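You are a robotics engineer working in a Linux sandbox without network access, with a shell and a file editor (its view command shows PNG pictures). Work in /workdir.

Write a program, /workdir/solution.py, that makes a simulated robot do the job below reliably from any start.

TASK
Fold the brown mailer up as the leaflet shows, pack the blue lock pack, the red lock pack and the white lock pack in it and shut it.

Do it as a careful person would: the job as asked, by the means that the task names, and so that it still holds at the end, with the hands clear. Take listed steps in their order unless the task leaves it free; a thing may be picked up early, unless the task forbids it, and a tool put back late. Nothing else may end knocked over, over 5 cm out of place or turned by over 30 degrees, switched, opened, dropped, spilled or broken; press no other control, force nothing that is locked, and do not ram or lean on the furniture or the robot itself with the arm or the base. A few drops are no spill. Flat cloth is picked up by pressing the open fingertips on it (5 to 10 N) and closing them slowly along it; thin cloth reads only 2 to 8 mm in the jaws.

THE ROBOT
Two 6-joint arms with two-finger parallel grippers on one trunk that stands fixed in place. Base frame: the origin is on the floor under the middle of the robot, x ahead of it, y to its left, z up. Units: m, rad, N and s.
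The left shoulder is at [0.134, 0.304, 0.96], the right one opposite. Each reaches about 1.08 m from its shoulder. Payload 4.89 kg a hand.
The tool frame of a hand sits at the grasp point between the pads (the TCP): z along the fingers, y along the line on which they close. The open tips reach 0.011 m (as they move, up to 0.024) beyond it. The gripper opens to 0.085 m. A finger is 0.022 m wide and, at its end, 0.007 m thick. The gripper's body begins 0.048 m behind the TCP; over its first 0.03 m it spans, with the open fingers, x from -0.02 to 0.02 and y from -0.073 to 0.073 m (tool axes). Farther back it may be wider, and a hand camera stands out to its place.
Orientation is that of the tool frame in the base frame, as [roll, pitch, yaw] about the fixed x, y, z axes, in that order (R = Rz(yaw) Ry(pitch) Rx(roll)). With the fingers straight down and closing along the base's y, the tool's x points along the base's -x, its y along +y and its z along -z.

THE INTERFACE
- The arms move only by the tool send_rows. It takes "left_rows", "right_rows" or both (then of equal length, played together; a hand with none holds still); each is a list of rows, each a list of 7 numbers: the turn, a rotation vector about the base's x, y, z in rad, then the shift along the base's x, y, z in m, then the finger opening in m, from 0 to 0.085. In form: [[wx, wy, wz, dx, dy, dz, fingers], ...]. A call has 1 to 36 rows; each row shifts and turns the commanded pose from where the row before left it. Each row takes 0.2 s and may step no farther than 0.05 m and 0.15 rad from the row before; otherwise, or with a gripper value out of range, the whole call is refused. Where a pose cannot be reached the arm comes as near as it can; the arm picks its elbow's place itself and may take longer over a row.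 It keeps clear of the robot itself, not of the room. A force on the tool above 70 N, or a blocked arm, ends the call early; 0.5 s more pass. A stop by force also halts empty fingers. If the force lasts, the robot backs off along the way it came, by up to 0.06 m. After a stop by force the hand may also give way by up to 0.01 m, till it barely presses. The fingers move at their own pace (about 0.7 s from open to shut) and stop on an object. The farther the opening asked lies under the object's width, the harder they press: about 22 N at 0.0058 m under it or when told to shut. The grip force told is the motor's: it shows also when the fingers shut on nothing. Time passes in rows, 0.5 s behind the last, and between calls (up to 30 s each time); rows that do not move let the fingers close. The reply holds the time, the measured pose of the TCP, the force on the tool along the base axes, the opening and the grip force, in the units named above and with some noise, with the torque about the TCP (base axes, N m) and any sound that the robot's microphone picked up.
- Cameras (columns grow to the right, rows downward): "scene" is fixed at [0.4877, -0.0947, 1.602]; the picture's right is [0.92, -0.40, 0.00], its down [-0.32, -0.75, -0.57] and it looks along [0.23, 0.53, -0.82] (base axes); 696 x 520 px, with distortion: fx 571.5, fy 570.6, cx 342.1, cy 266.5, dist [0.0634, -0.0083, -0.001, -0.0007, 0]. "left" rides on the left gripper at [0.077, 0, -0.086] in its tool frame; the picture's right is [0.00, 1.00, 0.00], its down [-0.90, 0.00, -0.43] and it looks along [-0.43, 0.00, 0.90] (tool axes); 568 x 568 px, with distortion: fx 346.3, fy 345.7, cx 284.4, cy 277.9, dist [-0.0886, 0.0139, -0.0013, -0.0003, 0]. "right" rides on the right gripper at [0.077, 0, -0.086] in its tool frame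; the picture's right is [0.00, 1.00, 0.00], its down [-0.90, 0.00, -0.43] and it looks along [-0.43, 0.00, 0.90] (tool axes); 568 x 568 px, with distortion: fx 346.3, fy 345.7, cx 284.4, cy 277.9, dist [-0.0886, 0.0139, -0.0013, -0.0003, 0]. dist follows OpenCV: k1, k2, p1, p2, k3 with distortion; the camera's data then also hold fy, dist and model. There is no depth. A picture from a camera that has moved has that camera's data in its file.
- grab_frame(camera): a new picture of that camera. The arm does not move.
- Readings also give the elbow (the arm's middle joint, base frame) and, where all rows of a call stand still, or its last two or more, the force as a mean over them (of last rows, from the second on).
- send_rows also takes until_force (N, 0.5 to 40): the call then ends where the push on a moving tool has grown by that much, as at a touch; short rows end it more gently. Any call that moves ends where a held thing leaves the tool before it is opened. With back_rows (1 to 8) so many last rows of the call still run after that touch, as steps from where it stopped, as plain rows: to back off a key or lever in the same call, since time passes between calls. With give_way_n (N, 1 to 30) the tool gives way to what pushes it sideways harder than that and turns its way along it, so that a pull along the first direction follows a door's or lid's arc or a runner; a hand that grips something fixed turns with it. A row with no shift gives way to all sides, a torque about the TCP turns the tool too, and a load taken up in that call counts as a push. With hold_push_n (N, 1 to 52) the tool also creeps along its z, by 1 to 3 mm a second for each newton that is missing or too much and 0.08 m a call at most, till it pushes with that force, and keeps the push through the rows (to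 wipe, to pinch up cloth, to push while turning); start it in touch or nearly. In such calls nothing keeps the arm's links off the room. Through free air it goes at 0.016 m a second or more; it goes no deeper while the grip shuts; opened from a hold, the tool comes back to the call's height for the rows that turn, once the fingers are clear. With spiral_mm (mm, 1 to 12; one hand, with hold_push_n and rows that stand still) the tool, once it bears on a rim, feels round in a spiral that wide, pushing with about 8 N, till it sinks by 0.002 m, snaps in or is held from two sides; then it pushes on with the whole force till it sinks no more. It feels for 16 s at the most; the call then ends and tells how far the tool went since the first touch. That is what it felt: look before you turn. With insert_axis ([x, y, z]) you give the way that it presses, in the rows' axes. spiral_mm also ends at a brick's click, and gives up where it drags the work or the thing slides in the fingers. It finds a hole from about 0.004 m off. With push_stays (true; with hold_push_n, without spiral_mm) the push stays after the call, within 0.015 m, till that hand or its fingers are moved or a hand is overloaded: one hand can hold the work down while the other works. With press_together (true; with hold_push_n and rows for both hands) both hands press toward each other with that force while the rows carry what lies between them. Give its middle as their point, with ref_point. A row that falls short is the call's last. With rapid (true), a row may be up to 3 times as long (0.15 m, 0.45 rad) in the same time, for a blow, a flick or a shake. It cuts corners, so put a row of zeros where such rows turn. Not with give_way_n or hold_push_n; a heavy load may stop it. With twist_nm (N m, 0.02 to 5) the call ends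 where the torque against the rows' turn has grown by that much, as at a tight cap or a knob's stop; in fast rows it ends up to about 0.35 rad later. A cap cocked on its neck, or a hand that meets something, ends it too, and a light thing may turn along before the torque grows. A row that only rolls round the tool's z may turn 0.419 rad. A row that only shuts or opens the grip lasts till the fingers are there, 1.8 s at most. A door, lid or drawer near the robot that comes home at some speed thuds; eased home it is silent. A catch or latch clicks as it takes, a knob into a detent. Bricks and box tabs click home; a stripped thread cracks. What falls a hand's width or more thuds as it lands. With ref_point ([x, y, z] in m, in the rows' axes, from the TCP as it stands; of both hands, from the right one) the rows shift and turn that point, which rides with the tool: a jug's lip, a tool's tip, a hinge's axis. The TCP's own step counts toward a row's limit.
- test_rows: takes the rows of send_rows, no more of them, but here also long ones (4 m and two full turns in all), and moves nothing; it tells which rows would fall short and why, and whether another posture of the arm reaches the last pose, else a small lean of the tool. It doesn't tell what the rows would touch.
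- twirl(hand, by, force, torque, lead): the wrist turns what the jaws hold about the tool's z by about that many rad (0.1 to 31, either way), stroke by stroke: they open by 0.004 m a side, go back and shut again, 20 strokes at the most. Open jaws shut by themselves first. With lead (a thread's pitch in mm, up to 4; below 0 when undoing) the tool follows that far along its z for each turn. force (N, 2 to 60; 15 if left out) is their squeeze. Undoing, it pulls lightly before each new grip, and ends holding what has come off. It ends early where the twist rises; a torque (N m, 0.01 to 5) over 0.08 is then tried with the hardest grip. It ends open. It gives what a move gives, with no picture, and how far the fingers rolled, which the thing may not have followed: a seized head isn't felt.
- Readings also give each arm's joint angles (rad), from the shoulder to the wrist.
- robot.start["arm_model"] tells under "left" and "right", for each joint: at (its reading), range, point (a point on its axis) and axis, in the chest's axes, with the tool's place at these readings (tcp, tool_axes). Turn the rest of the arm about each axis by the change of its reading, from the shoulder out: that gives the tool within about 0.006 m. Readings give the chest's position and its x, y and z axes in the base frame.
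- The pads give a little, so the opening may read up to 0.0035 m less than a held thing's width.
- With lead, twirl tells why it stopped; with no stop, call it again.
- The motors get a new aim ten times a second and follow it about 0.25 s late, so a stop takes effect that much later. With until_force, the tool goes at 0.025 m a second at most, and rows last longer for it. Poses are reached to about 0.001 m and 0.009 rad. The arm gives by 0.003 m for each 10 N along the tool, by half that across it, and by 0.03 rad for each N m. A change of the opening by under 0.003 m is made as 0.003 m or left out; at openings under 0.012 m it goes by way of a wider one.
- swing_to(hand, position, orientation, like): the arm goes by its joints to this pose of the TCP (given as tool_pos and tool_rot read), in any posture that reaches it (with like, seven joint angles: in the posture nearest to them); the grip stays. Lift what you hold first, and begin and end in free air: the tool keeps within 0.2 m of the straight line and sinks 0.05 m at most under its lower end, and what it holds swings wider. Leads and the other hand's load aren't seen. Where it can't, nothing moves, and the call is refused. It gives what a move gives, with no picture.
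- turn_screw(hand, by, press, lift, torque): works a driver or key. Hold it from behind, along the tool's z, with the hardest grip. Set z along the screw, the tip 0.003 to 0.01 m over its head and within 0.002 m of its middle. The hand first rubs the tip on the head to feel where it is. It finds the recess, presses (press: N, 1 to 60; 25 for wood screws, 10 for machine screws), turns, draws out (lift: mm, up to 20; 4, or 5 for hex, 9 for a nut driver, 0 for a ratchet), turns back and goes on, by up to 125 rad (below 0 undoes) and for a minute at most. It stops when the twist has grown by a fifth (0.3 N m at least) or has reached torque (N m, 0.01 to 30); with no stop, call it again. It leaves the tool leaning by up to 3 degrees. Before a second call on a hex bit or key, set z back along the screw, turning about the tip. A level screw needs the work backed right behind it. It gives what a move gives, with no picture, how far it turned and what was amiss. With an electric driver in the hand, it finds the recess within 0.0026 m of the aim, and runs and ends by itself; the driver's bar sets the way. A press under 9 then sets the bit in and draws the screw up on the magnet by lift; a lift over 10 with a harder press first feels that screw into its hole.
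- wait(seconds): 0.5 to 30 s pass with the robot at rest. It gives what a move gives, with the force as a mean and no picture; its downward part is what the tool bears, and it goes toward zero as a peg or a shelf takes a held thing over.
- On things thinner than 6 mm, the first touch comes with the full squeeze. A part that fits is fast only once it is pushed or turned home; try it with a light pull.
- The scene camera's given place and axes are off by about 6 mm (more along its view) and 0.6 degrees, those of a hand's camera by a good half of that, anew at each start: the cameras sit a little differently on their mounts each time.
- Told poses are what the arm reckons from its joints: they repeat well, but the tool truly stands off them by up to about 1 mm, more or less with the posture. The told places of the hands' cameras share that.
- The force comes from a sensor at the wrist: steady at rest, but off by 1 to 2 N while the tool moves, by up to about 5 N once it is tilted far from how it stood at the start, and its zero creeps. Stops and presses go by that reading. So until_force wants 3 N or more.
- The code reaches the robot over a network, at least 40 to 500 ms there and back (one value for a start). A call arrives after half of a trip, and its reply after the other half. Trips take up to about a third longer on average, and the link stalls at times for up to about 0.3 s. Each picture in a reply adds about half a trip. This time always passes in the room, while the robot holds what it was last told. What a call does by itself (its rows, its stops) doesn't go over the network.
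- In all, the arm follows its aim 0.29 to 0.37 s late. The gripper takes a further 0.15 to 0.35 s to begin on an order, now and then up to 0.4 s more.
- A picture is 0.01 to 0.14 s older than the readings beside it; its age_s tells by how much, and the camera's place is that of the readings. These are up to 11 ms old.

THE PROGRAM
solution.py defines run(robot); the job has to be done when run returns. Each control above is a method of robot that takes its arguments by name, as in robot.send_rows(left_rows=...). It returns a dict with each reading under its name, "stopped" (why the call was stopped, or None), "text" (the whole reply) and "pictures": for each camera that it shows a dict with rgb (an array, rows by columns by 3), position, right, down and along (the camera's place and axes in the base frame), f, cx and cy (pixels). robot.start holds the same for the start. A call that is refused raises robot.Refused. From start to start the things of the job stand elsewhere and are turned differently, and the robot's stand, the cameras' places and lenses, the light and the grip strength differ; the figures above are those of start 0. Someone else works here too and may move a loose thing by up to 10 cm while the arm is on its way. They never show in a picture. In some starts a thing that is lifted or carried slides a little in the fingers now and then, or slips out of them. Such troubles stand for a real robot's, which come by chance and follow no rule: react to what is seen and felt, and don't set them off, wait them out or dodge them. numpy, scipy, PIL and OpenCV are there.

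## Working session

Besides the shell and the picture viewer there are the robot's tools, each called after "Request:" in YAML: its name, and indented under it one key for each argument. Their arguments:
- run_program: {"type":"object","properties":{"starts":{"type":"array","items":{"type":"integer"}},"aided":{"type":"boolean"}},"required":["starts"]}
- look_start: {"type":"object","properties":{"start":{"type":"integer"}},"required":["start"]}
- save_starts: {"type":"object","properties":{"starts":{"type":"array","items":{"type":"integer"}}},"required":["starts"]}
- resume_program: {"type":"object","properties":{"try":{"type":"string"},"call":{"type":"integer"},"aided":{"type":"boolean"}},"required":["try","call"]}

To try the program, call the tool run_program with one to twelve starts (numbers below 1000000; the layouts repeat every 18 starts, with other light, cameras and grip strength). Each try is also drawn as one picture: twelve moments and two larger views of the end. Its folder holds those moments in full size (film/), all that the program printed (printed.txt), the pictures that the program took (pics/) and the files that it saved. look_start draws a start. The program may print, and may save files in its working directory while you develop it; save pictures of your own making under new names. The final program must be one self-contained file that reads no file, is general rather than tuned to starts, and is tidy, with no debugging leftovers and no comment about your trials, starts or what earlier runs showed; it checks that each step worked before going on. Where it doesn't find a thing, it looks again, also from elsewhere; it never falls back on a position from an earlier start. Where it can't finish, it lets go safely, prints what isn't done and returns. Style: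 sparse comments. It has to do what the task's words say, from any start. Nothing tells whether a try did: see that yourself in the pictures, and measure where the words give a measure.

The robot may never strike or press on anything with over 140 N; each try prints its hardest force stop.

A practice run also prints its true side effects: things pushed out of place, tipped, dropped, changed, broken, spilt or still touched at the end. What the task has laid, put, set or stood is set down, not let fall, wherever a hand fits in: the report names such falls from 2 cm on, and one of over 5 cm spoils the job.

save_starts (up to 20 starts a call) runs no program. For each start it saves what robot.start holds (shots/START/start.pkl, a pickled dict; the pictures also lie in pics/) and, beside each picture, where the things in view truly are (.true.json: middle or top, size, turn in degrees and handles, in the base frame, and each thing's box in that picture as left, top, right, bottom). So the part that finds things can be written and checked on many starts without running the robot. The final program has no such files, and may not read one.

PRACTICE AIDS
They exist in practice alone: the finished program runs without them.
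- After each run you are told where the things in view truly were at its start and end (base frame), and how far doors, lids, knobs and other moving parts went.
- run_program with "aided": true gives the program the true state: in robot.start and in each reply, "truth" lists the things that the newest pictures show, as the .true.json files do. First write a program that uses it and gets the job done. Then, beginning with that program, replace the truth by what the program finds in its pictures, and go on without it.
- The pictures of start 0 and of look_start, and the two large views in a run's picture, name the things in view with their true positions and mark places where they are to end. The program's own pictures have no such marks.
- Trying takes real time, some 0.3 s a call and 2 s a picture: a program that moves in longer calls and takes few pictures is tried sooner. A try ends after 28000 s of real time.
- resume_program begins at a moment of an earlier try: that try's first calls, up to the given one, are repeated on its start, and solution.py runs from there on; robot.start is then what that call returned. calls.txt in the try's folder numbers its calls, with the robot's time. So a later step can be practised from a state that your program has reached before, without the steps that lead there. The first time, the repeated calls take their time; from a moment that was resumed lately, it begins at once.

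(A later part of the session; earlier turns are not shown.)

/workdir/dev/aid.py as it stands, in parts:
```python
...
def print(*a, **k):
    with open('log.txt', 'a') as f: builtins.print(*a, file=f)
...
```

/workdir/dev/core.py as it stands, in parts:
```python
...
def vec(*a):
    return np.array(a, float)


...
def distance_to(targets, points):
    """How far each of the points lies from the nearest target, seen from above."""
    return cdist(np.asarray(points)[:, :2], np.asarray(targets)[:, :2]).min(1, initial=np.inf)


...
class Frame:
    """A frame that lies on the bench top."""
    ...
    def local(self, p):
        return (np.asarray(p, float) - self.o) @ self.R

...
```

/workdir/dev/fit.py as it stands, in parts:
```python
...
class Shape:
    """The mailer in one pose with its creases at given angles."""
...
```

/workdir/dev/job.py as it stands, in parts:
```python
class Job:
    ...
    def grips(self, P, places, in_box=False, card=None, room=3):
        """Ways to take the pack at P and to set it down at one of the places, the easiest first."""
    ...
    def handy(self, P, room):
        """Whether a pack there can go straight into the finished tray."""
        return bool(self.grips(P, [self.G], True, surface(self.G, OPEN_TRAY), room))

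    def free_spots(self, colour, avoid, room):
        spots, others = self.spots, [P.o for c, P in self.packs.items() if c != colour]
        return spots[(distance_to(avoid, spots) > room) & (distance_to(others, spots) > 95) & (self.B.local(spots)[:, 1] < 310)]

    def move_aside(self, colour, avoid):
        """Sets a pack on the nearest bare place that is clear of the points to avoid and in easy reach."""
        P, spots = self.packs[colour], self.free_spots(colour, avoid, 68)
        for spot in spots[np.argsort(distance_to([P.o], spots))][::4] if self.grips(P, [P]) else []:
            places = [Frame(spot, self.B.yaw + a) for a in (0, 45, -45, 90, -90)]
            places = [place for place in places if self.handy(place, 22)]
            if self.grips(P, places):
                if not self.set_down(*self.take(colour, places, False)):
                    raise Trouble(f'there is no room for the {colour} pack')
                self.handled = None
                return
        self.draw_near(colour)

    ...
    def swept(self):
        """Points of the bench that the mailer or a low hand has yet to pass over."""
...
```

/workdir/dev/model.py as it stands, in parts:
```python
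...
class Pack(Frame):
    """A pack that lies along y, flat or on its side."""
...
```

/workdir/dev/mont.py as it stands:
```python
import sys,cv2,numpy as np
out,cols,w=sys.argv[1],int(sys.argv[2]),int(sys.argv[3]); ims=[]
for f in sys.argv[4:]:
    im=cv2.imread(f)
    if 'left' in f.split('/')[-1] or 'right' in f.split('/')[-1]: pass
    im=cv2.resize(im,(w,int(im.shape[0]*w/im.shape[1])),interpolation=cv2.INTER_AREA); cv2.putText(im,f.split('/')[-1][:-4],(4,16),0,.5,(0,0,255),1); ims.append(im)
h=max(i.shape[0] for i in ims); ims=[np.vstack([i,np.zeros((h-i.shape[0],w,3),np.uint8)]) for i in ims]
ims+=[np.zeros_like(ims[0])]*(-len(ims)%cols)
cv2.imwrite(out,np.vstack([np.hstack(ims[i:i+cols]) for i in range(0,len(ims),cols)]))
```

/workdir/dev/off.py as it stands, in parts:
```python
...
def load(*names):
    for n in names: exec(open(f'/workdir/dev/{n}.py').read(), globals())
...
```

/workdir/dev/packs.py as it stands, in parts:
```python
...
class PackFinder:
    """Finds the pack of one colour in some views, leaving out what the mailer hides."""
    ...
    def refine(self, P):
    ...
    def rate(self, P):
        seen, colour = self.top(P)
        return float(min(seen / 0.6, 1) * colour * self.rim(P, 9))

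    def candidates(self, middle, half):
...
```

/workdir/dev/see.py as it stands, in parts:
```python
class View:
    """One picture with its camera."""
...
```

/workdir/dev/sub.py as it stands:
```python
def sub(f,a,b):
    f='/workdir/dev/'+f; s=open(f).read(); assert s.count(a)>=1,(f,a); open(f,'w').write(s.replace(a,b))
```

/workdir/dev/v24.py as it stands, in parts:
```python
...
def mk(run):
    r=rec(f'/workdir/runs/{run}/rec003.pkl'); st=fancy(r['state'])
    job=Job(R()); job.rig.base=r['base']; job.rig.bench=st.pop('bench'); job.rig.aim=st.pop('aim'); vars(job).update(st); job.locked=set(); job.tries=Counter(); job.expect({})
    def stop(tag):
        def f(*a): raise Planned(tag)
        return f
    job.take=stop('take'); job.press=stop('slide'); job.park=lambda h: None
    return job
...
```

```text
truly, parts that move: brown mailer tuck flap turns from 90 (shut) to 0 (open) degrees: -0 at the start, -0 to -0 on the way, -0 at the end; brown mailer left inner wall turns from 90 (shut) to 0 (open) degrees: 0 at the start, 0 to 0 on the way, 0 at the end; brown mailer left lid wing turns from 90 (shut) to 0 (open) degrees: 0 at the start, 0 to 0 on the way, 0 at the end; brown mailer left wall top turns from 90 (shut) to 0 (open) degrees: 0 at the start, 0 to 0 on the way, 0 at the end; brown mailer lid turns from 90 (shut) to 0 (open) degrees: -0 at the start, -0 to -0 on the way, -0 at the end; brown mailer left outer wall turns from 90 (shut) to 0 (open) degrees: -0 at the start, -0 to -0 on the way, -0 at the end; brown mailer left back ear turns from 90 (shut) to 0 (open) degrees: 0 at the start, 0 to 0 on the way, 0 at the end; brown mailer left front ear turns from 90 (shut) to 0 (open) degrees: -0 at the start, -0 to -0 on the way, -0 at the end
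Stopped: could not move the blue pack out of the way. Not done: move the blue pack out of the way, move the red pack out of the way, move the white pack out of the way, raise the back wall, raise the front wall, turn the left ears in, turn the right ears in, square the back wall, roll the right side over, lock the right side, roll the left side over, lock the left side, fold the first wing, fold the tuck flap, fold the second wing, pack the blue lock pack, pack the red lock pack, pack the white lock pack, shut the lid

start 122: the program ran to its end; ended at 1497 s after 569 calls; force stops 0; side effects: none; picture: runs/057_start122/film.png
truly, at the start (base frame, m): brown mailer middle [0.789, -0.205, 0.741], turned -125.0 degrees; blue lock pack middle [1.005, -0.103, 0.751], turned 36.0 degrees; brown mailer inside top [0.792, -0.207, 0.743], turned -125.0 degrees; red lock pack middle [0.552, -0.335, 0.751], turned -66.0 degrees; white lock pack middle [0.692, -0.455, 0.751], turned 51.0 degrees; black rotor middle [0.447, -0.496, 0.749], turned -123.0 degrees; round metal liner middle [0.532, -0.595, 0.748], turned -135.0 degrees; white baffle ring middle [0.359, -0.599, 0.746], turned -135.0 degrees; clear drum middle [0.45, -0.719, 0.78], turned -135.0 degrees; brown mailer right inner wall middle [0.695, -0.34, 0.741], turned to 0.0 degrees (shut 90.0, open 0.0); brown mailer right wall top middle [0.71, -0.319, 0.741], turned to 0.0 degrees (shut 90.0, open 0.0); brown mailer left front ear middle [0.792, -0.08, 0.741], turned to -0.0 degrees (shut 90.0, open 0.0); brown mailer front wall middle [0.732, -0.165, 0.741], turned to 0.0 degrees (shut 90.0, open 0.0); brown mailer right outer wall middle [0.725, -0.297, 0.741], turned to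 -0.0 degrees (shut 90.0, open 0.0); brown mailer right front ear middle [0.673, -0.251, 0.741], turned to -0.0 degrees (shut 90.0, open 0.0); brown mailer right back ear middle [0.785, -0.33, 0.741], turned to 0.0 degrees (shut 90.0, open 0.0)
truly, at the end (base frame, m): brown mailer middle [0.718, -0.199, 0.741], turned -122.0 degrees; brown mailer inside top [0.721, -0.201, 0.743], turned -122.0 degrees; brown mailer left wall top middle [0.762, -0.126, 0.788], turned to 93.7 degrees (shut 90.0, open 0.0); brown mailer right wall top middle [0.673, -0.271, 0.788], turned to 93.8 degrees (shut 90.0, open 0.0); brown mailer lid middle [0.718, -0.199, 0.786], turned to 91.5 degrees (shut 90.0, open 0.0); brown mailer left lid wing middle [0.758, -0.134, 0.77], turned to 91.6 degrees (shut 90.0, open 0.0); brown mailer left outer wall middle [0.764, -0.123, 0.765], turned to 89.4 degrees (shut 90.0, open 0.0); brown mailer left inner wall middle [0.76, -0.129, 0.765], turned to 85.4 degrees (shut 90.0, open 0.0); brown mailer right lid wing middle [0.679, -0.263, 0.77], turned to 96.7 degrees (shut 90.0, open 0.0); brown mailer right front ear middle [0.65, -0.257, 0.764], turned to 89.3 degrees (shut 90.0, open 0.0); brown mailer right inner wall middle [0.675, -0.268, 0.765], turned to 85.3 degrees (shut 90.0, open 0.0); brown mailer right outer wall middle [0.671, -0.274, 0.765], turned to 89.4 degrees (shut 90.0, open 0.0); brown mailer front wall middle [0.678, -0.174, 0.765], turned to 89.3 degrees (shut 90.0, open 0.0); brown mailer tuck flap middle [0.68, -0.176, 0.764], turned to 87.9 degrees (shut 90.0, open 0.0); brown mailer back wall middle [0.757, -0.223, 0.765], turned to 91.1 degrees (shut 90.0, open 0.0); black rotor middle [0.447, -0.496, 0.749],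 turned -123.0 degrees
truly, parts that move: brown mailer right inner wall turns from 90 (shut) to 0 (open) degrees: 0 at the start, 0 to 104.3 on the way, 85.3 at the end; brown mailer right wall top turns from 90 (shut) to 0 (open) degrees: 0 at the start, 0 to 94 on the way, 93.8 at the end; brown mailer left front ear turns from 90 (shut) to 0 (open) degrees: -0 at the start, -59.3 to 159.7 on the way, 89.4 at the end; brown mailer front wall turns from 90 (shut) to 0 (open) degrees: 0 at the start, 0 to 154.5 on the way, 89.3 at the end; brown mailer right outer wall turns from 90 (shut) to 0 (open) degrees: -0 at the start, -0 to 92.5 on the way, 89.4 at the end; brown mailer right front ear turns from 90 (shut) to 0 (open) degrees: -0 at the start, -59.3 to 161 on the way, 89.3 at the end; brown mailer right back ear turns from 90 (shut) to 0 (open) degrees: 0 at the start, -63.9 to 157.5 on the way, 89.4 at the end; brown mailer left outer wall turns from 90 (shut) to 0 (open) degrees: -0 at the start, -0.1 to 90.7 on the way, 89.4 at the end
move the blue pack out of the way: the right hand was stopped on its way: stopped in row 5 (right hand): the held thing left the tool; the commanded pose is now the measured one
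move the red pack out of the way: the red pack is not in the fingers
pack the blue lock pack: the blue pack is not in the fingers
pack the blue lock pack: the right hand was stopped on its way: stopped in row 23 (right hand): the held thing left the tool; the commanded pose is now the measured one
pack the blue lock pack: the blue pack is not in the fingers
The mailer is folded, packed and shut.
```

```bash
cd /workdir && cp solution.py dev/bak7/solution_057.py && cd runs/057_start121 && ls | head -20 && ls pics | grep png | tr '\n' ' ' && sed -n 25,125p calls.txt | cut -c1-110
```

```text
calls.txt
film
film.png
pics
printed.txt
solution.py
000_left.png 000_right.png 000_scene.png 004_scene.png 007_left.png 009_left.png 012_left.png 014_left.png 018_right.png 021_right.png 024_right.png 026_right.png 031_left.png 035_right.png 045_left.png 046_right.png 047_scene.png 055_left.png 056_right.png 060_right.png 069_left.png 070_right.png 071_scene.png 078_left.png 079_right.png 083_right.png 092_left.png 093_right.png 094_scene.png 101_left.png 102_right.png 106_right.png 114_left.png 115_right.png 116_scene.png 122_left.png 123_right.png 127_right.png 135_left.png 136_right.png 138_scene.png 144_left.png 145_right.png 149_right.png 25 70.5 s send_rows
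26 70.9 s grab_frame
27 74.2 s send_rows
28 88.7 s send_rows
29 91.0 s send_rows
30 92.8 s send_rows
31 94.7 s send_rows
32 96.5 s send_rows
33 96.9 s grab_frame
34 97.5 s grab_frame
35 98.0 s grab_frame
36 102.7 s send_rows
37 104.0 s send_rows
38 105.3 s send_rows
39 108.5 s send_rows
40 114.3 s send_rows
41 114.7 s grab_frame
42 115.2 s grab_frame
43 123.6 s send_rows
44 126.5 s send_rows
45 126.9 s grab_frame
46 132.8 s send_rows
47 138.7 s send_rows
48 141.1 s send_rows
49 142.9 s send_rows
50 144.8 s send_rows
51 146.5 s send_rows
52 146.9 s grab_frame
53 147.4 s grab_frame
54 148.0 s grab_frame
55 150.2 s send_rows
56 151.5 s send_rows
57 152.9 s send_rows
58 156.2 s send_rows
59 160.2 s send_rows
60 160.6 s grab_frame
61 161.2 s grab_frame
62 169.9 s send_rows
63 172.7 s send_rows
64 173.0 s grab_frame
65 178.9 s send_rows
66 184.9 s send_rows
67 187.2 s send_rows
68 189.0 s send_rows
69 191.1 s send_rows
70 192.8 s send_rows
71 193.1 s grab_frame
72 193.7 s grab_frame
73 194.2 s grab_frame
74 196.2 s send_rows
75 197.6 s send_rows
76 198.9 s send_rows
77 202.1 s send_rows
78 206.1 s send_rows
79 206.4 s grab_frame
80 206.9 s grab_frame
81 215.5 s send_rows
82 218.2 s send_rows
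83 218.6 s grab_frame
84 224.6 s send_rows
85 230.6 s send_rows
86 232.9 s send_rows
87 234.7 s send_rows
88 236.6 s send_rows
89 238.5 s send_rows
90 238.9 s grab_frame
91 239.5 s grab_frame
92 240.1 s grab_frame
93 242.1 s send_rows
94 243.4 s send_rows
95 244.7 s send_rows
96 247.9 s send_rows
97 251.8 s send_rows
98 252.1 s grab_frame
99 252.8 s grab_frame
100 261.3 s send_rows
101 264.1 s send_rows
102 264.5 s grab_frame
103 270.4 s send_rows
104 276.4 s send_rows
105 278.7 s send_rows
106 280.4 s send_rows
107 282.4 s send_rows
108 284.1 s send_rows
109 284.5 s grab_frame
110 285.1 s grab_frame
111 285.7 s grab_frame
112 287.6 s send_rows
113 289.0 s send_rows
114 290.4 s send_rows
115 293.6 s send_rows
116 297.5 s send_rows
117 297.9 s grab_frame
118 298.4 s grab_frame
119 306.6 s send_rows
120 309.4 s send_rows
121 309.8 s grab_frame
```

View /workdir/runs/057_start121/film.png

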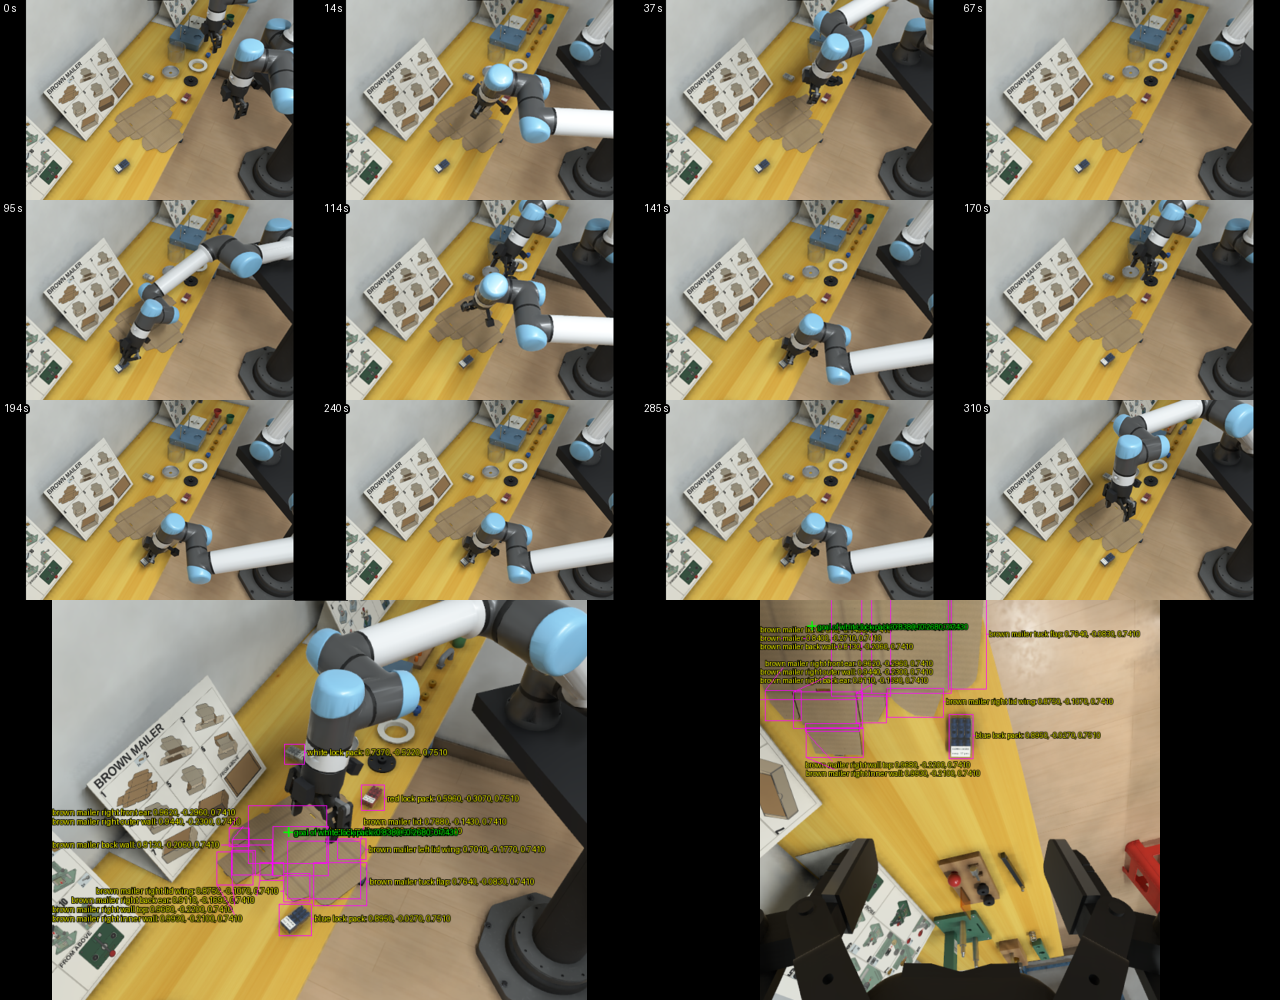

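```bash
cd /workdir/dev && cat v24.py; cat v16.py; cat off.py | head -30; cat ../runs/051_start103/log.txt | head -12; cat ../runs/050_start67/log.txt | head -12; cat ../runs/057_start121/pics/007_left.json | head -c 900
```

```text
# which pack places around the recorded ones have no plan at all
exec(open('/workdir/dev/recs.py').read())
class R:
    start=start(0); Refused=Exception
class Planned(Exception): pass
def mk(run):
    r=rec(f'/workdir/runs/{run}/rec003.pkl'); st=fancy(r['state'])
    job=Job(R()); job.rig.base=r['base']; job.rig.bench=st.pop('bench'); job.rig.aim=st.pop('aim'); vars(job).update(st); job.locked=set(); job.tries=Counter(); job.expect({})
    def stop(tag):
        def f(*a): raise Planned(tag)
        return f
    job.take=stop('take'); job.press=stop('slide'); job.park=lambda h: None
    return job
rng=np.random.default_rng(0)
for run in sys.argv[1:]:
    job=mk(run); out=Counter(); bad=[]
    for c in COLOURS:
        P0=job.packs[c]
        for a in range(0,360,45):
            P=job.packs[c]=Pack(P0.o+95*heading(a),P0.yaw)
            if job.B.local(P.o)[1]<35 or distance_to(np.vstack([surface(job.M,{}),job.clutter]+[Q.top() for k,Q in job.packs.items() if k!=c]),P.top()).min()<4: continue
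            if not job.in_the_way(c): out['stay']+=1; continue
            try: job.move_aside(c,job.swept())
            except Planned as p: out[str(p)]+=1
            except Trouble as t: out['none']+=1; bad.append((c,np.round(job.B.local(P.o)[:2]),round(min(norm((b-P.o)[:2]) for b in job.rig.base.values()))))
        job.packs[c]=P0
    print(run,dict(out),bad,flush=True)
# offline smoke test of the planning code on a recorded survey
exec(open('/workdir/dev/recs.py').read())
r=rec(f'/workdir/runs/{sys.argv[1]}/rec003.pkl'); st=fancy(r['state'])
class R:
    start=start(0); Refused=Exception
job=Job(R()); job.rig.base=r['base']; job.mounts=st['mounts']; V=rec_views(r,job.mounts)
job.rig.bench=st['bench']; job.M=st['M']
job.calibrate=lambda: V[:8]; k=iter(V[8:]); job.view_from=lambda *a: next(k); job.park=lambda h: None
t=time.time(); job.survey(); print(time.time()-t, len(job.clutter), [np.round(job.B.local(F.o)[:2]) for F in (job.S,job.F[-1],job.F[1],job.G)])
for c in COLOURS: print(c, np.round(job.B.local(job.packs[c].o)[:2]), job.cramped(job.packs[c],False), job.cramped(job.packs[c],True), job.in_the_way(c))
for name,done,act in job.steps(): print(name,done(0),end='; ')
print(job.rig.clearance('left',job.rig.aim['left']))
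# offline helpers
import pickle, json, glob, time, sys, os
def load(*names):
    for n in names: exec(open(f'/workdir/dev/{n}.py').read(), globals())
load('core', 'model', 'see', 'fit', 'packs')
def start(k): return pickle.load(open(f'/workdir/shots/{k}/start.pkl', 'rb'))
def truth0(k):
    T = {}
    for c in ('scene', 'left', 'right'):
        d = json.load(open(f'/workdir/shots/{k}/pics/000_{c}.true.json')); d = d.get('things', d) if isinstance(d, dict) else d
        T.update({t['name']: t for t in d})
    return T
def tframe(t): return Frame(vec(1000 * t['centre'][0], 1000 * t['centre'][1], 740), t['yaw'])
class Start:
    def __init__(self, k): self.start = start(k)
def screens(rig):
    b = [rig.body(h, rig.aim[h]) for h in HANDS]
    return np.vstack([x[0] for x in b]), np.concatenate([x[1] for x in b])
calibrate 9 0.95 740.2 [ 0.  -0.4]
edge 575.7 -134.98 [-402, -402, -322, -442, -382] 15 -1 1
   [29] blue PACK ERR [-10.  39.] 22.0 0
   [31] blue found 39 mm away
move the blue pack out of the way: the blue pack is out of reach
[40 t=119 r5] move_aside blue: B[ -0. 211.] 157 off(0,-0,-0) q[0.95] 
move the blue pack out of the way: there is no room for the blue pack
[44 t=128 r6] move_aside blue: B[ -0. 210.] 157 off(-0,0,-0) q[0.94] 
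move the blue pack out of the way: there is no room for the blue pack
[46 t=128 r7] move_aside blue: B[ -0. 210.] 157 off(-0,0,0) q[0.93] 
move the blue pack out of the way: there is no room for the blue pack
[48 t=128 r8] move_aside blue: B[ -0. 210.] 157 off(-0,0,-0) q[0.94] 
calibrate 9 0.95 740.3 [-0.9 -0.6]
edge 574.5 -135.03 [-401, -401, -321, -441, -381] 15 -1 1
   [35] row 6 (right hand): touch; the commanded pose now 
[41 t=115 r4] move_aside blue: B[ -0. 211.] 157 off(0,0,-0) q[0.91] 
   [50] row 6 (right hand): touch; the commanded pose now 
[56 t=158 r5] move_aside red: B[ -1. 211.] 157 off(-0,0,0) q[0.91] 
[73 t=199 r6] drag: B[ 8. 46.] 87 off(11,-8,-3) q[0.88] 
[90 t=235 r7] drag: B[ 1. 36.] 90 off(1,-1,0) q[0.88] 
[116 t=311 r8] fold_wall 1 158: B[ 3. 37.] 91 off(1,-2,0) q[0.69] ba=92 li=-47 tu=26 Lbe=-43 Lw=-22 Rbe=-37 Rw=19 ERR li=-24-23 ERR tu=-1+27 ERR Lw=0-22 ERR Rw=0+19
   [120] row 7 (left hand): touch; the commanded pose now l
raise the front wall: the left hand was stopped: stopped in row 7 (left hand): the force on the tool changed by as much as was asked; the commanded pose now lies on the row's line, as far along as the tool got
looking again: the mailer cannot be made out
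{"position": [0.7601, 0.001, 1.0812], "right": [0.7757, 0.5857, -0.235], "down": [0.5525, -0.4505, 0.7013], "along": [0.3049, -0.6739, -0.673], "f": 346.3, "cx": 284.4, "cy": 277.9, "fy": 345.7, "dist": [-0.0886, 0.0139, -0.0013, -0.0003, 0], "model": "radial", "age_s": 0.027}
```

```bash
cd /workdir/dev && export OMP_NUM_THREADS=1 OPENBLAS_NUM_THREADS=1 && cat > v26.py <<'E'
exec(open('/workdir/dev/v24.py').read().split('rng=')[0])
for run in ('051_start103','050_start67'):
    job=mk(run); rig=job.rig
    for pos in ((1009,-33),(950,-30),(895,-27)):
        c='blue'; P=job.packs[c]=Pack(vec(*pos,rig.bench),115-90)
        P=job.packs[c]=Pack(vec(*pos,rig.bench),job.packs[c].yaw) 
        for yaw in (25,115):
            P=job.packs[c]=Pack(vec(*pos,rig.bench),yaw)
            spots=job.free_spots(c,job.swept(),68); spots=spots[np.argsort(distance_to([P.o],spots))]
            ok=[]
            for i,spot in enumerate(spots):
                places=[Frame(spot,job.B.yaw+a) for a in (0,45,-45,90,-90)]
                hp=[p for p in places if job.handy(p,22)]
                ok.append((i,tuple(np.round(job.B.local(spot)[:2]).astype(int)),len(hp),bool(hp and job.grips(P,hp))))
            print(run,pos,yaw,np.round(job.B.local(P.o)[:2]),'grip',len(job.grips(P,[P])),'spots',len(spots),'handy',sum(o[2]>0 for o in ok),'ok',[(o[0],)+tuple(map(int,o[1])) for o in ok if o[3]][:12],flush=True)
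E
time python3 v26.py
```

```text
051_start103 (1009, -33) 25 [-288.  161.] grip 2 spots 268 handy 27 ok [(267, 244, 208)]
051_start103 (1009, -33) 115 [-288.  161.] grip 0 spots 268 handy 27 ok [(1, -296, 88), (4, -308, 88), (7, -320, 88), (16, -296, 76), (18, -308, 76), (19, -320, 76), (27, -332, 76), (30, -296, 64), (33, -308, 64), (39, -320, 64), (46, -332, 64), (56, -296, 52)]
051_start103 (950, -30) 25 [-249.  118.] grip 4 spots 268 handy 25 ok [(2, -308, 88), (3, -296, 64), (4, -308, 76), (6, -320, 88), (7, -308, 64), (8, -296, 52), (9, -320, 76), (11, -308, 52), (13, -320, 64), (14, -332, 76), (16, -320, 52), (18, -332, 64)]
051_start103 (950, -30) 115 [-249.  118.] grip 0 spots 268 handy 27 ok [(0, -296, 88), (1, -296, 76), (2, -308, 88), (3, -296, 64), (4, -308, 76), (6, -320, 88), (7, -308, 64), (8, -296, 52), (9, -320, 76), (11, -308, 52), (13, -320, 64), (14, -332, 76)]
051_start103 (895, -27) 25 [-212.   76.] grip 7 spots 268 handy 27 ok [(0, -296, 76), (1, -296, 88), (2, -296, 64), (3, -296, 52), (4, -308, 76), (5, -308, 88), (6, -308, 64), (7, -308, 52), (8, -320, 76), (9, -320, 88), (10, -320, 64), (12, -320, 52)]
051_start103 (895, -27) 115 [-212.   76.] grip 0 spots 268 handy 27 ok [(0, -296, 76), (1, -296, 88), (2, -296, 64), (3, -296, 52), (4, -308, 76), (5, -308, 88), (6, -308, 64), (7, -308, 52), (8, -320, 76), (9, -320, 88), (10, -320, 64), (12, -320, 52)]
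050_start67 (1009, -33) 25 [-289.  162.] grip 2 spots 297 handy 33 ok [(290, 244, 208), (291, 256, 184), (292, 520, 208), (293, 520, 220), (294, 532, 220), (295, 544, 220), (296, 556, 220)]
050_start67 (1009, -33) 115 [-289.  162.] grip 0 spots 297 handy 33 ok [(3, -296, 88), (6, -308, 88), (8, -320, 88), (17, -296, 76), (20, -308, 76), (22, -320, 76), (31, -332, 76), (32, -296, 64), (38, -308, 64), (41, -320, 64), (50, -332, 64), (61, -296, 52)]
050_start67 (950, -30) 25 [-250.  118.] grip 4 spots 297 handy 31 ok [(2, -308, 88), (3, -296, 64), (4, -308, 76), (6, -320, 88), (7, -308, 64), (8, -296, 52), (9, -320, 76), (12, -308, 52), (13, -320, 64), (14, -332, 76), (17, -320, 52), (18, -332, 64)]
050_start67 (950, -30) 115 [-250.  118.] grip 0 spots 297 handy 33 ok [(0, -296, 88), (1, -296, 76), (2, -308, 88), (3, -296, 64), (4, -308, 76), (6, -320, 88), (7, -308, 64), (8, -296, 52), (9, -320, 76), (12, -308, 52), (13, -320, 64), (14, -332, 76)]
050_start67 (895, -27) 25 [-213.   77.] grip 7 spots 297 handy 33 ok [(0, -296, 76), (1, -296, 88), (2, -296, 64), (3, -296, 52), (4, -308, 76), (5, -308, 88), (6, -308, 64), (7, -308, 52), (8, -320, 76), (9, -320, 88), (10, -320, 64), (12, -320, 52)]
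050_start67 (895, -27) 115 [-213.   77.] grip 0 spots 297 handy 33 ok [(0, -296, 76), (1, -296, 88), (2, -296, 64), (3, -296, 52), (4, -308, 76), (5, -308, 88), (6, -308, 64), (7, -308, 52), (8, -320, 76), (9, -320, 88), (10, -320, 64), (12, -320, 52)]
real	0m34.400s
user	0m33.657s
sys	0m0.656s
```

```bash
cd /workdir/dev && export OMP_NUM_THREADS=1 OPENBLAS_NUM_THREADS=1 && python3 - <<'E'
from sub import sub
sub('job.py', "[::4] if self.grips(P, [P]) else []:", "[::4] if self.grips(P, [P, P.sub(0, 0, 180)]) else []:")
E
grep -n "P.sub(0, 0, 180)" job.py
cd ../runs/057_start122; cat printed.txt; ls pics | grep png | tr '\n' ' '; echo; head -3 calls.txt; awk '/grab/{printf "%s@%d ", $1, $2}' calls.txt
```

```text
577:        for spot in spots[np.argsort(distance_to([P.o], spots))][::4] if self.grips(P, [P, P.sub(0, 0, 180)]) else []:
move the blue pack out of the way: the right hand was stopped on its way: stopped in row 5 (right hand): the held thing left the tool; the commanded pose is now the measured one
move the red pack out of the way: the red pack is not in the fingers
pack the blue lock pack: the blue pack is not in the fingers
pack the blue lock pack: the right hand was stopped on its way: stopped in row 23 (right hand): the held thing left the tool; the commanded pose is now the measured one
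pack the blue lock pack: the blue pack is not in the fingers
The mailer is folded, packed and shut.
000_left.png 000_right.png 000_scene.png 004_scene.png 007_left.png 009_left.png 012_left.png 014_left.png 018_right.png 021_right.png 024_right.png 026_right.png 031_left.png 035_right.png 040_right.png 053_left.png 054_right.png 058_right.png 061_right.png 063_right.png 066_right.png 080_left.png 081_right.png 085_right.png 095_left.png 096_right.png 100_right.png 102_right.png 115_left.png 116_right.png 126_left.png 127_right.png 128_scene.png 136_left.png 137_right.png 145_left.png 146_right.png 147_scene.png 154_left.png 155_right.png 165_left.png 166_right.png 167_scene.png 183_left.png 184_right.png 195_left.png 196_right.png 197_scene.png 213_left.png 214_right.png 226_left.png 227_right.png 234_left.png 235_right.png 236_scene.png 255_left.png 256_right.png 267_left.png 268_right.png 276_left.png 277_right.png 278_scene.png 297_left.png 298_right.png 307_left.png 308_right.png 309_scene.png 335_left.png 336_right.png 337_scene.png 342_left.png 343_right.png 354_left.png 355_right.png 363_left.png 364_right.png 365_scene.png 392_left.png 393_right.png 394_scene.png 399_left.png 400_right.png 410_left.png 411_right.png 419_left.png 420_right.png 421_scene.png 435_left.png 436_right.png 444_left.png 445_right.png 446_scene.png 459_left.png 460_right.png 467_left.png 468_right.png 469_scene.png 483_left.png 484_right.png 487_right.png 496_left.png 497_right.png 500_right.png 502_right.png 512_left.png 513_right.png 516_right.png 519_right.png 527_left.png 528_right.png 531_right.png 533_right.png 546_left.png 548_right.png 551_right.png 564_left.png 565_right.png 568_right.png 570_right.png 584_left.png 585_right.png 588_right.png 596_left.png 597_right.png 598_scene.png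 621_left.png 622_right.png 
1 4.6 s send_rows
2 7.1 s send_rows
3 7.4 s grab_frame
3@7 5@14 7@17 9@21 11@24 14@35 16@38 18@43 20@46 23@59 26@68 29@86 39@108 40@108 43@119 45@123 47@128 49@132 60@165 61@166 64@177 72@196 73@197 76@208 78@214 89@244 90@245 98@271 99@271 100@271 107@290 108@290 115@311 116@311 117@312 124@326 125@327 133@352 134@353 135@353 149@402 150@402 159@436 160@436 161@437 176@487 177@487 187@526 188@527 195@550 196@550 197@551 215@604 216@604 226@640 227@640 234@661 235@661 236@662 254@713 255@714 263@742 264@743 265@743 290@803 291@804 292@804 297@816 298@816 308@851 309@852 317@876 318@876 319@877 345@939 346@939 347@940 352@949 353@950 363@983 364@983 371@1001 372@1001 373@1002 387@1037 388@1037 395@1060 396@1061 397@1061 410@1097 411@1097 418@1116 419@1117 420@1117 434@1153 435@1154 438@1165 446@1185 447@1185 450@1196 452@1202 462@1228 463@1228 466@1239 468@1243 476@1261 477@1262 480@1273 482@1276 495@1308 496@1308 499@1320 512@1354 513@1354 516@1365 518@1369 531@1401 532@1402 535@1412 543@1435 544@1436 545@1436 568@1496 569@1496 
```

View /workdir/runs/057_start122/film.png

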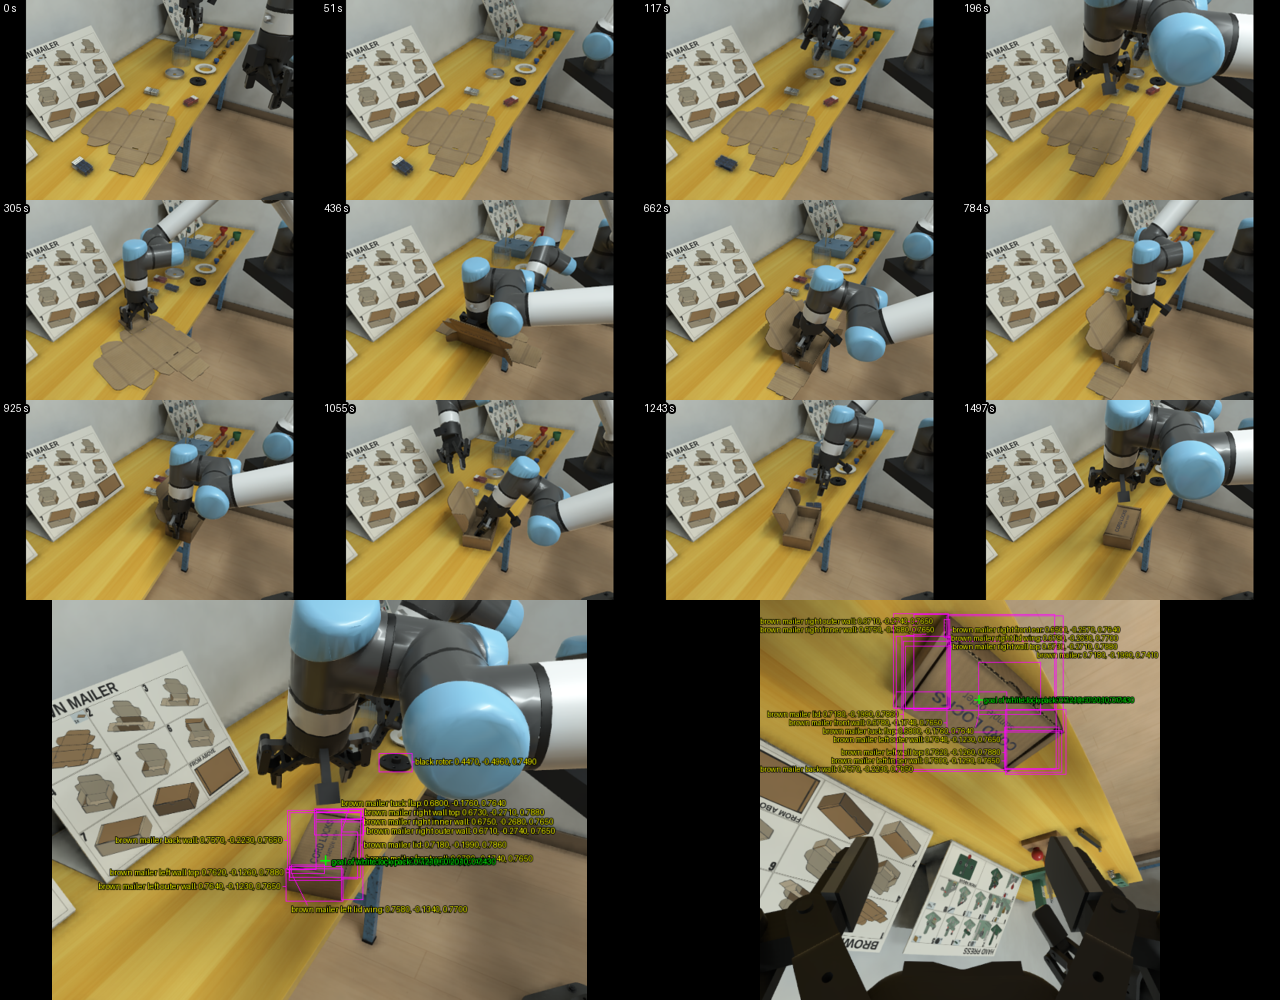

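```bash
cd /workdir/dev && P=../runs/057_start122/pics; python3 mont.py m0.png 4 380 $P/085_right.png $P/100_right.png $P/487_right.png $P/500_right.png $P/502_right.png $P/516_right.png $P/519_right.png $P/531_right.png $P/533_right.png $P/551_right.png $P/570_right.png $P/596_left.png; cat packs.py | sed -n 45,99p
```

```text
        for view, like in zip(self.views, self.like):
            ring = corners[cv2.convexHull(np.float32(view.project(corners)), returnPoints=False)[:, 0]]
            sides = np.roll(ring, -1, 0) - ring
            points, sides = (ring + shares * sides).reshape(-1, 3), np.tile(sides, (len(shares), 1))
            out = np.cross(sides, unit(points - view.eye))
            weight = np.linalg.norm(out, axis=1) / 32 * self.shown(view, points)[1]
            out = unit(out) * np.sign(dot(out, points - corners.mean(0)))[:, None]
            across = width * vec(-1, -0.6, -0.2, 0.2, 0.6, 1)[:, None] * out[:, None]
            values = view.sample(like, view.project(points[:, None] + across))
            total, count = total + weight @ values @ vec(1, 1, 1, -1, -1, -1) / 3, count + weight.sum()
        return total / count

    def refine(self, P):
        for step in (4, 2, 1, 0.5):
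            width = max(2.5, 2 * step)
            best = self.rim(P, width)
            for _ in range(6):
                near = [P.shifted(*(k * step * move)) for k in (-1, 1) for move in np.diag([1, 1, 2])]
                scores = [self.rim(Q, width) for Q in near]
                if max(scores) <= best:
                    break
                P, best = near[np.argmax(scores)], max(scores)
        return P

    def rate(self, P):
        seen, colour = self.top(P)
        return float(min(seen / 0.6, 1) * colour * self.rim(P, 9))

    def candidates(self, middle, half):
        chart = Chart([], Frame(middle + (PACK_HEIGHT - 2) * UP, 0), half + 48, 3.0)
        own, like, count = np.zeros((3, *chart.points.shape[:2]), np.float32)
        for view, *maps in zip(self.views, self.own, self.like):
            uv = view.project(chart.points)
            shown = view.clear(uv) & (np.abs(self.edge.local(chart.points)[..., 1] - 200) < 230)
            own += view.sample(maps[0], uv) * shown
            like += view.sample(maps[1], uv) * shown
            count += shown
        own, like, scores = own / (count + 0.3), like / (count + 0.3), []
        grid = 3.0 * np.dstack([*np.meshgrid(*[np.arange(-16, 17)] * 2), np.zeros((33, 33))])
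        for yaw in range(0, 180, 15):
            beyond = (np.abs(grid @ turn(UP, yaw)) - (15, 31, 0))[..., :2].max(-1)
            inside, ring = (mask / mask.sum() for mask in (beyond < 0, (beyond > 4) & (beyond < 14)))
            scores.append(np.minimum(correlate(like, inside), 2.2 * correlate(own, inside)) * (1 - correlate(like, ring)))
        best, yaws = np.max(scores, 0), 15 * np.argmax(scores, 0)
        for _ in range(3):
            _, score, _, (x, y) = cv2.minMaxLoc(best)
            if score > 0.12:
                yield Pack(vec(*chart.points[y + 16, x + 16, :2], middle[2]), yaws[y, x])
            cv2.circle(best, (x, y), 9, 0, -1)

    def find(self, middle, half):
        """The best pack near the middle, flat or on its side, and how well it matches."""
        widths = PACK_WIDTH, PACK_HEIGHT
        found = [self.refine(Pack(P.o, P.yaw, width)) for P in self.candidates(middle, half) for width in widths]
        return max(((self.rate(P) - 0.05 * (P.height > P.width), P) for P in found), key=lambda f: f[0], default=(0.0, None))
```

View /workdir/dev/m0.png

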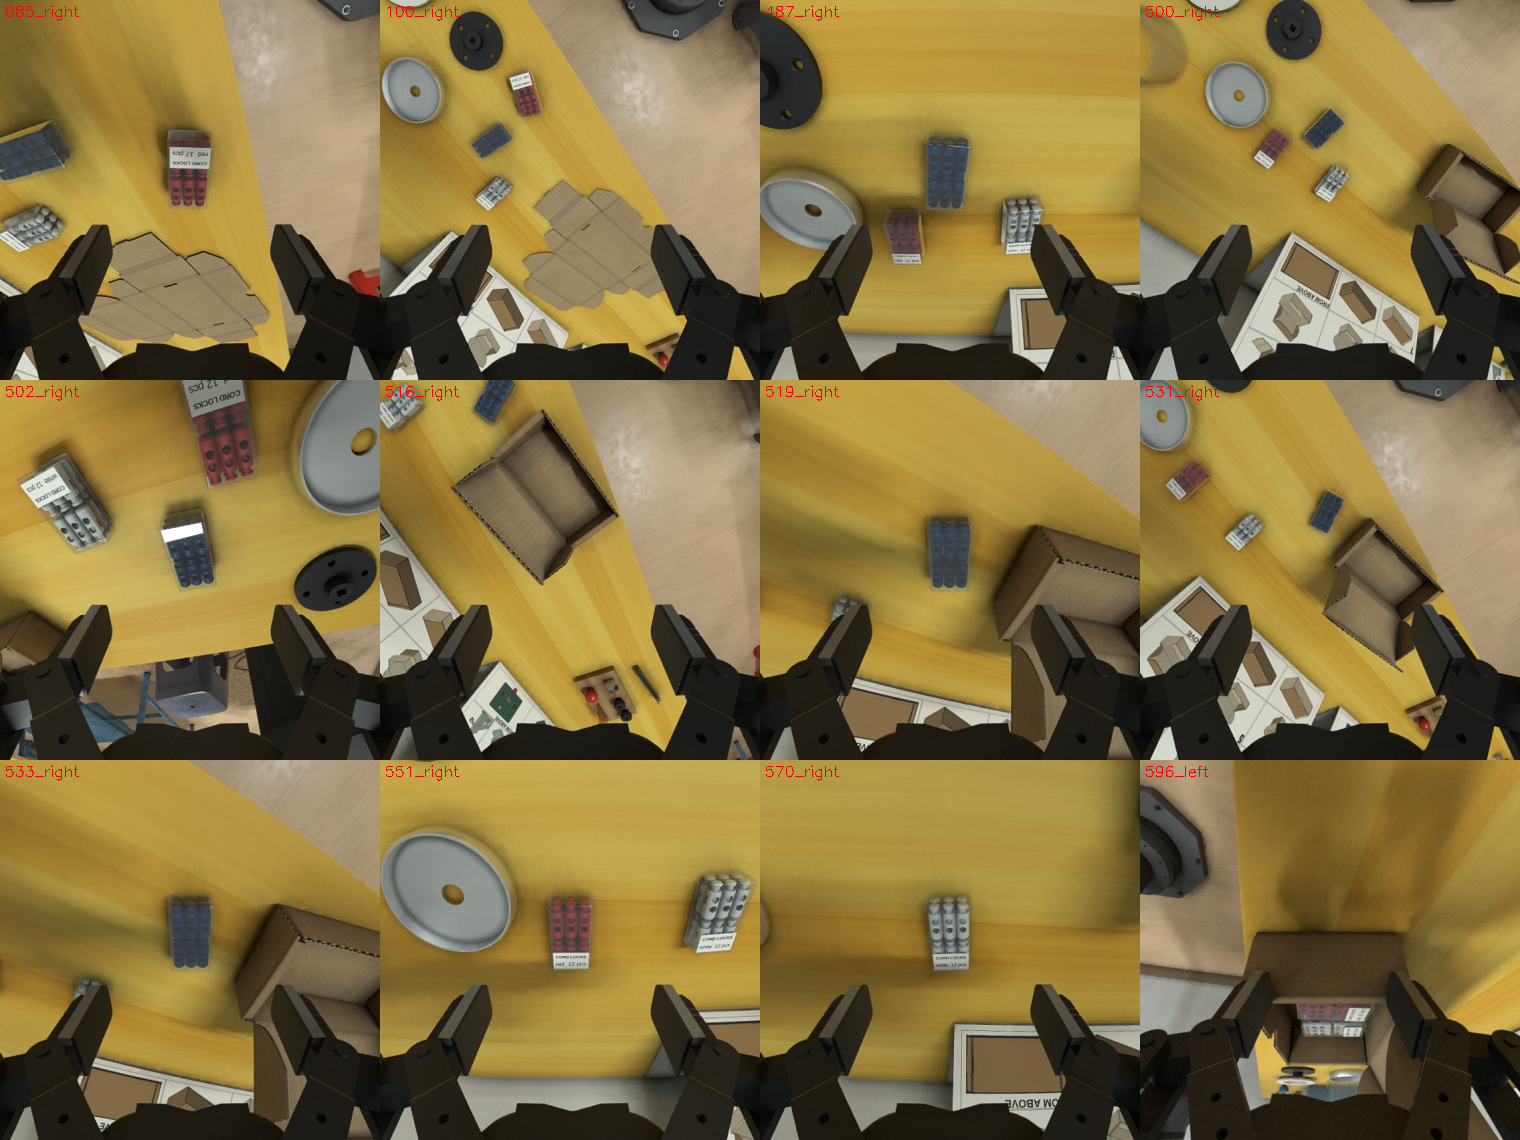

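```bash
cd /workdir/dev && export OMP_NUM_THREADS=1 OPENBLAS_NUM_THREADS=1 && cat > v27.py <<'E'
exec(open('/workdir/dev/off.py').read())
from PIL import Image
def pic(run,name):
    p=json.load(open(f'/workdir/runs/{run}/pics/{name}.json')); p['rgb']=np.array(Image.open(f'/workdir/runs/{run}/pics/{name}.png').convert('RGB'))
    return View(p,name.split('_')[1],np.zeros(6),(np.zeros((0,3)),np.zeros(0)))
if __name__=='__main__':
  for name in ('063_right','487_right','502_right','519_right','533_right'):
    v=pic('057_start122',name); ray=v.told[2]; mid=v.eye+ray*(750-v.eye[2])/ray[2]; mid[2]=740
    F=PackFinder([v],'blue',Shape(Frame(vec(3000,0,740),0),{}),Frame(mid-vec(0,200,0),0))
    for P in list(F.candidates(mid,60))[:1]:
        print(name,[(w,np.round(Q.o[:2]),round(Q.yaw),round(F.rate(Q),2)) for w in (34,22) for Q in [F.refine(Pack(P.o,P.yaw,w))]])
E
python3 v27.py
```

```text
487_right [(34, array([ 594., -460.]), 42, 0.43), (22, array([ 589., -454.]), 55, 0.57)]
502_right [(34, array([ 592., -463.]), 41, 0.84), (22, array([ 595., -469.]), 53, 0.55)]
519_right [(34, array([ 634., -320.]), 73, 0.31), (22, array([ 627., -316.]), 87, 0.56)]
533_right [(34, array([ 634., -319.]), 73, 0.31), (22, array([ 626., -316.]), 87, 0.55)]
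```

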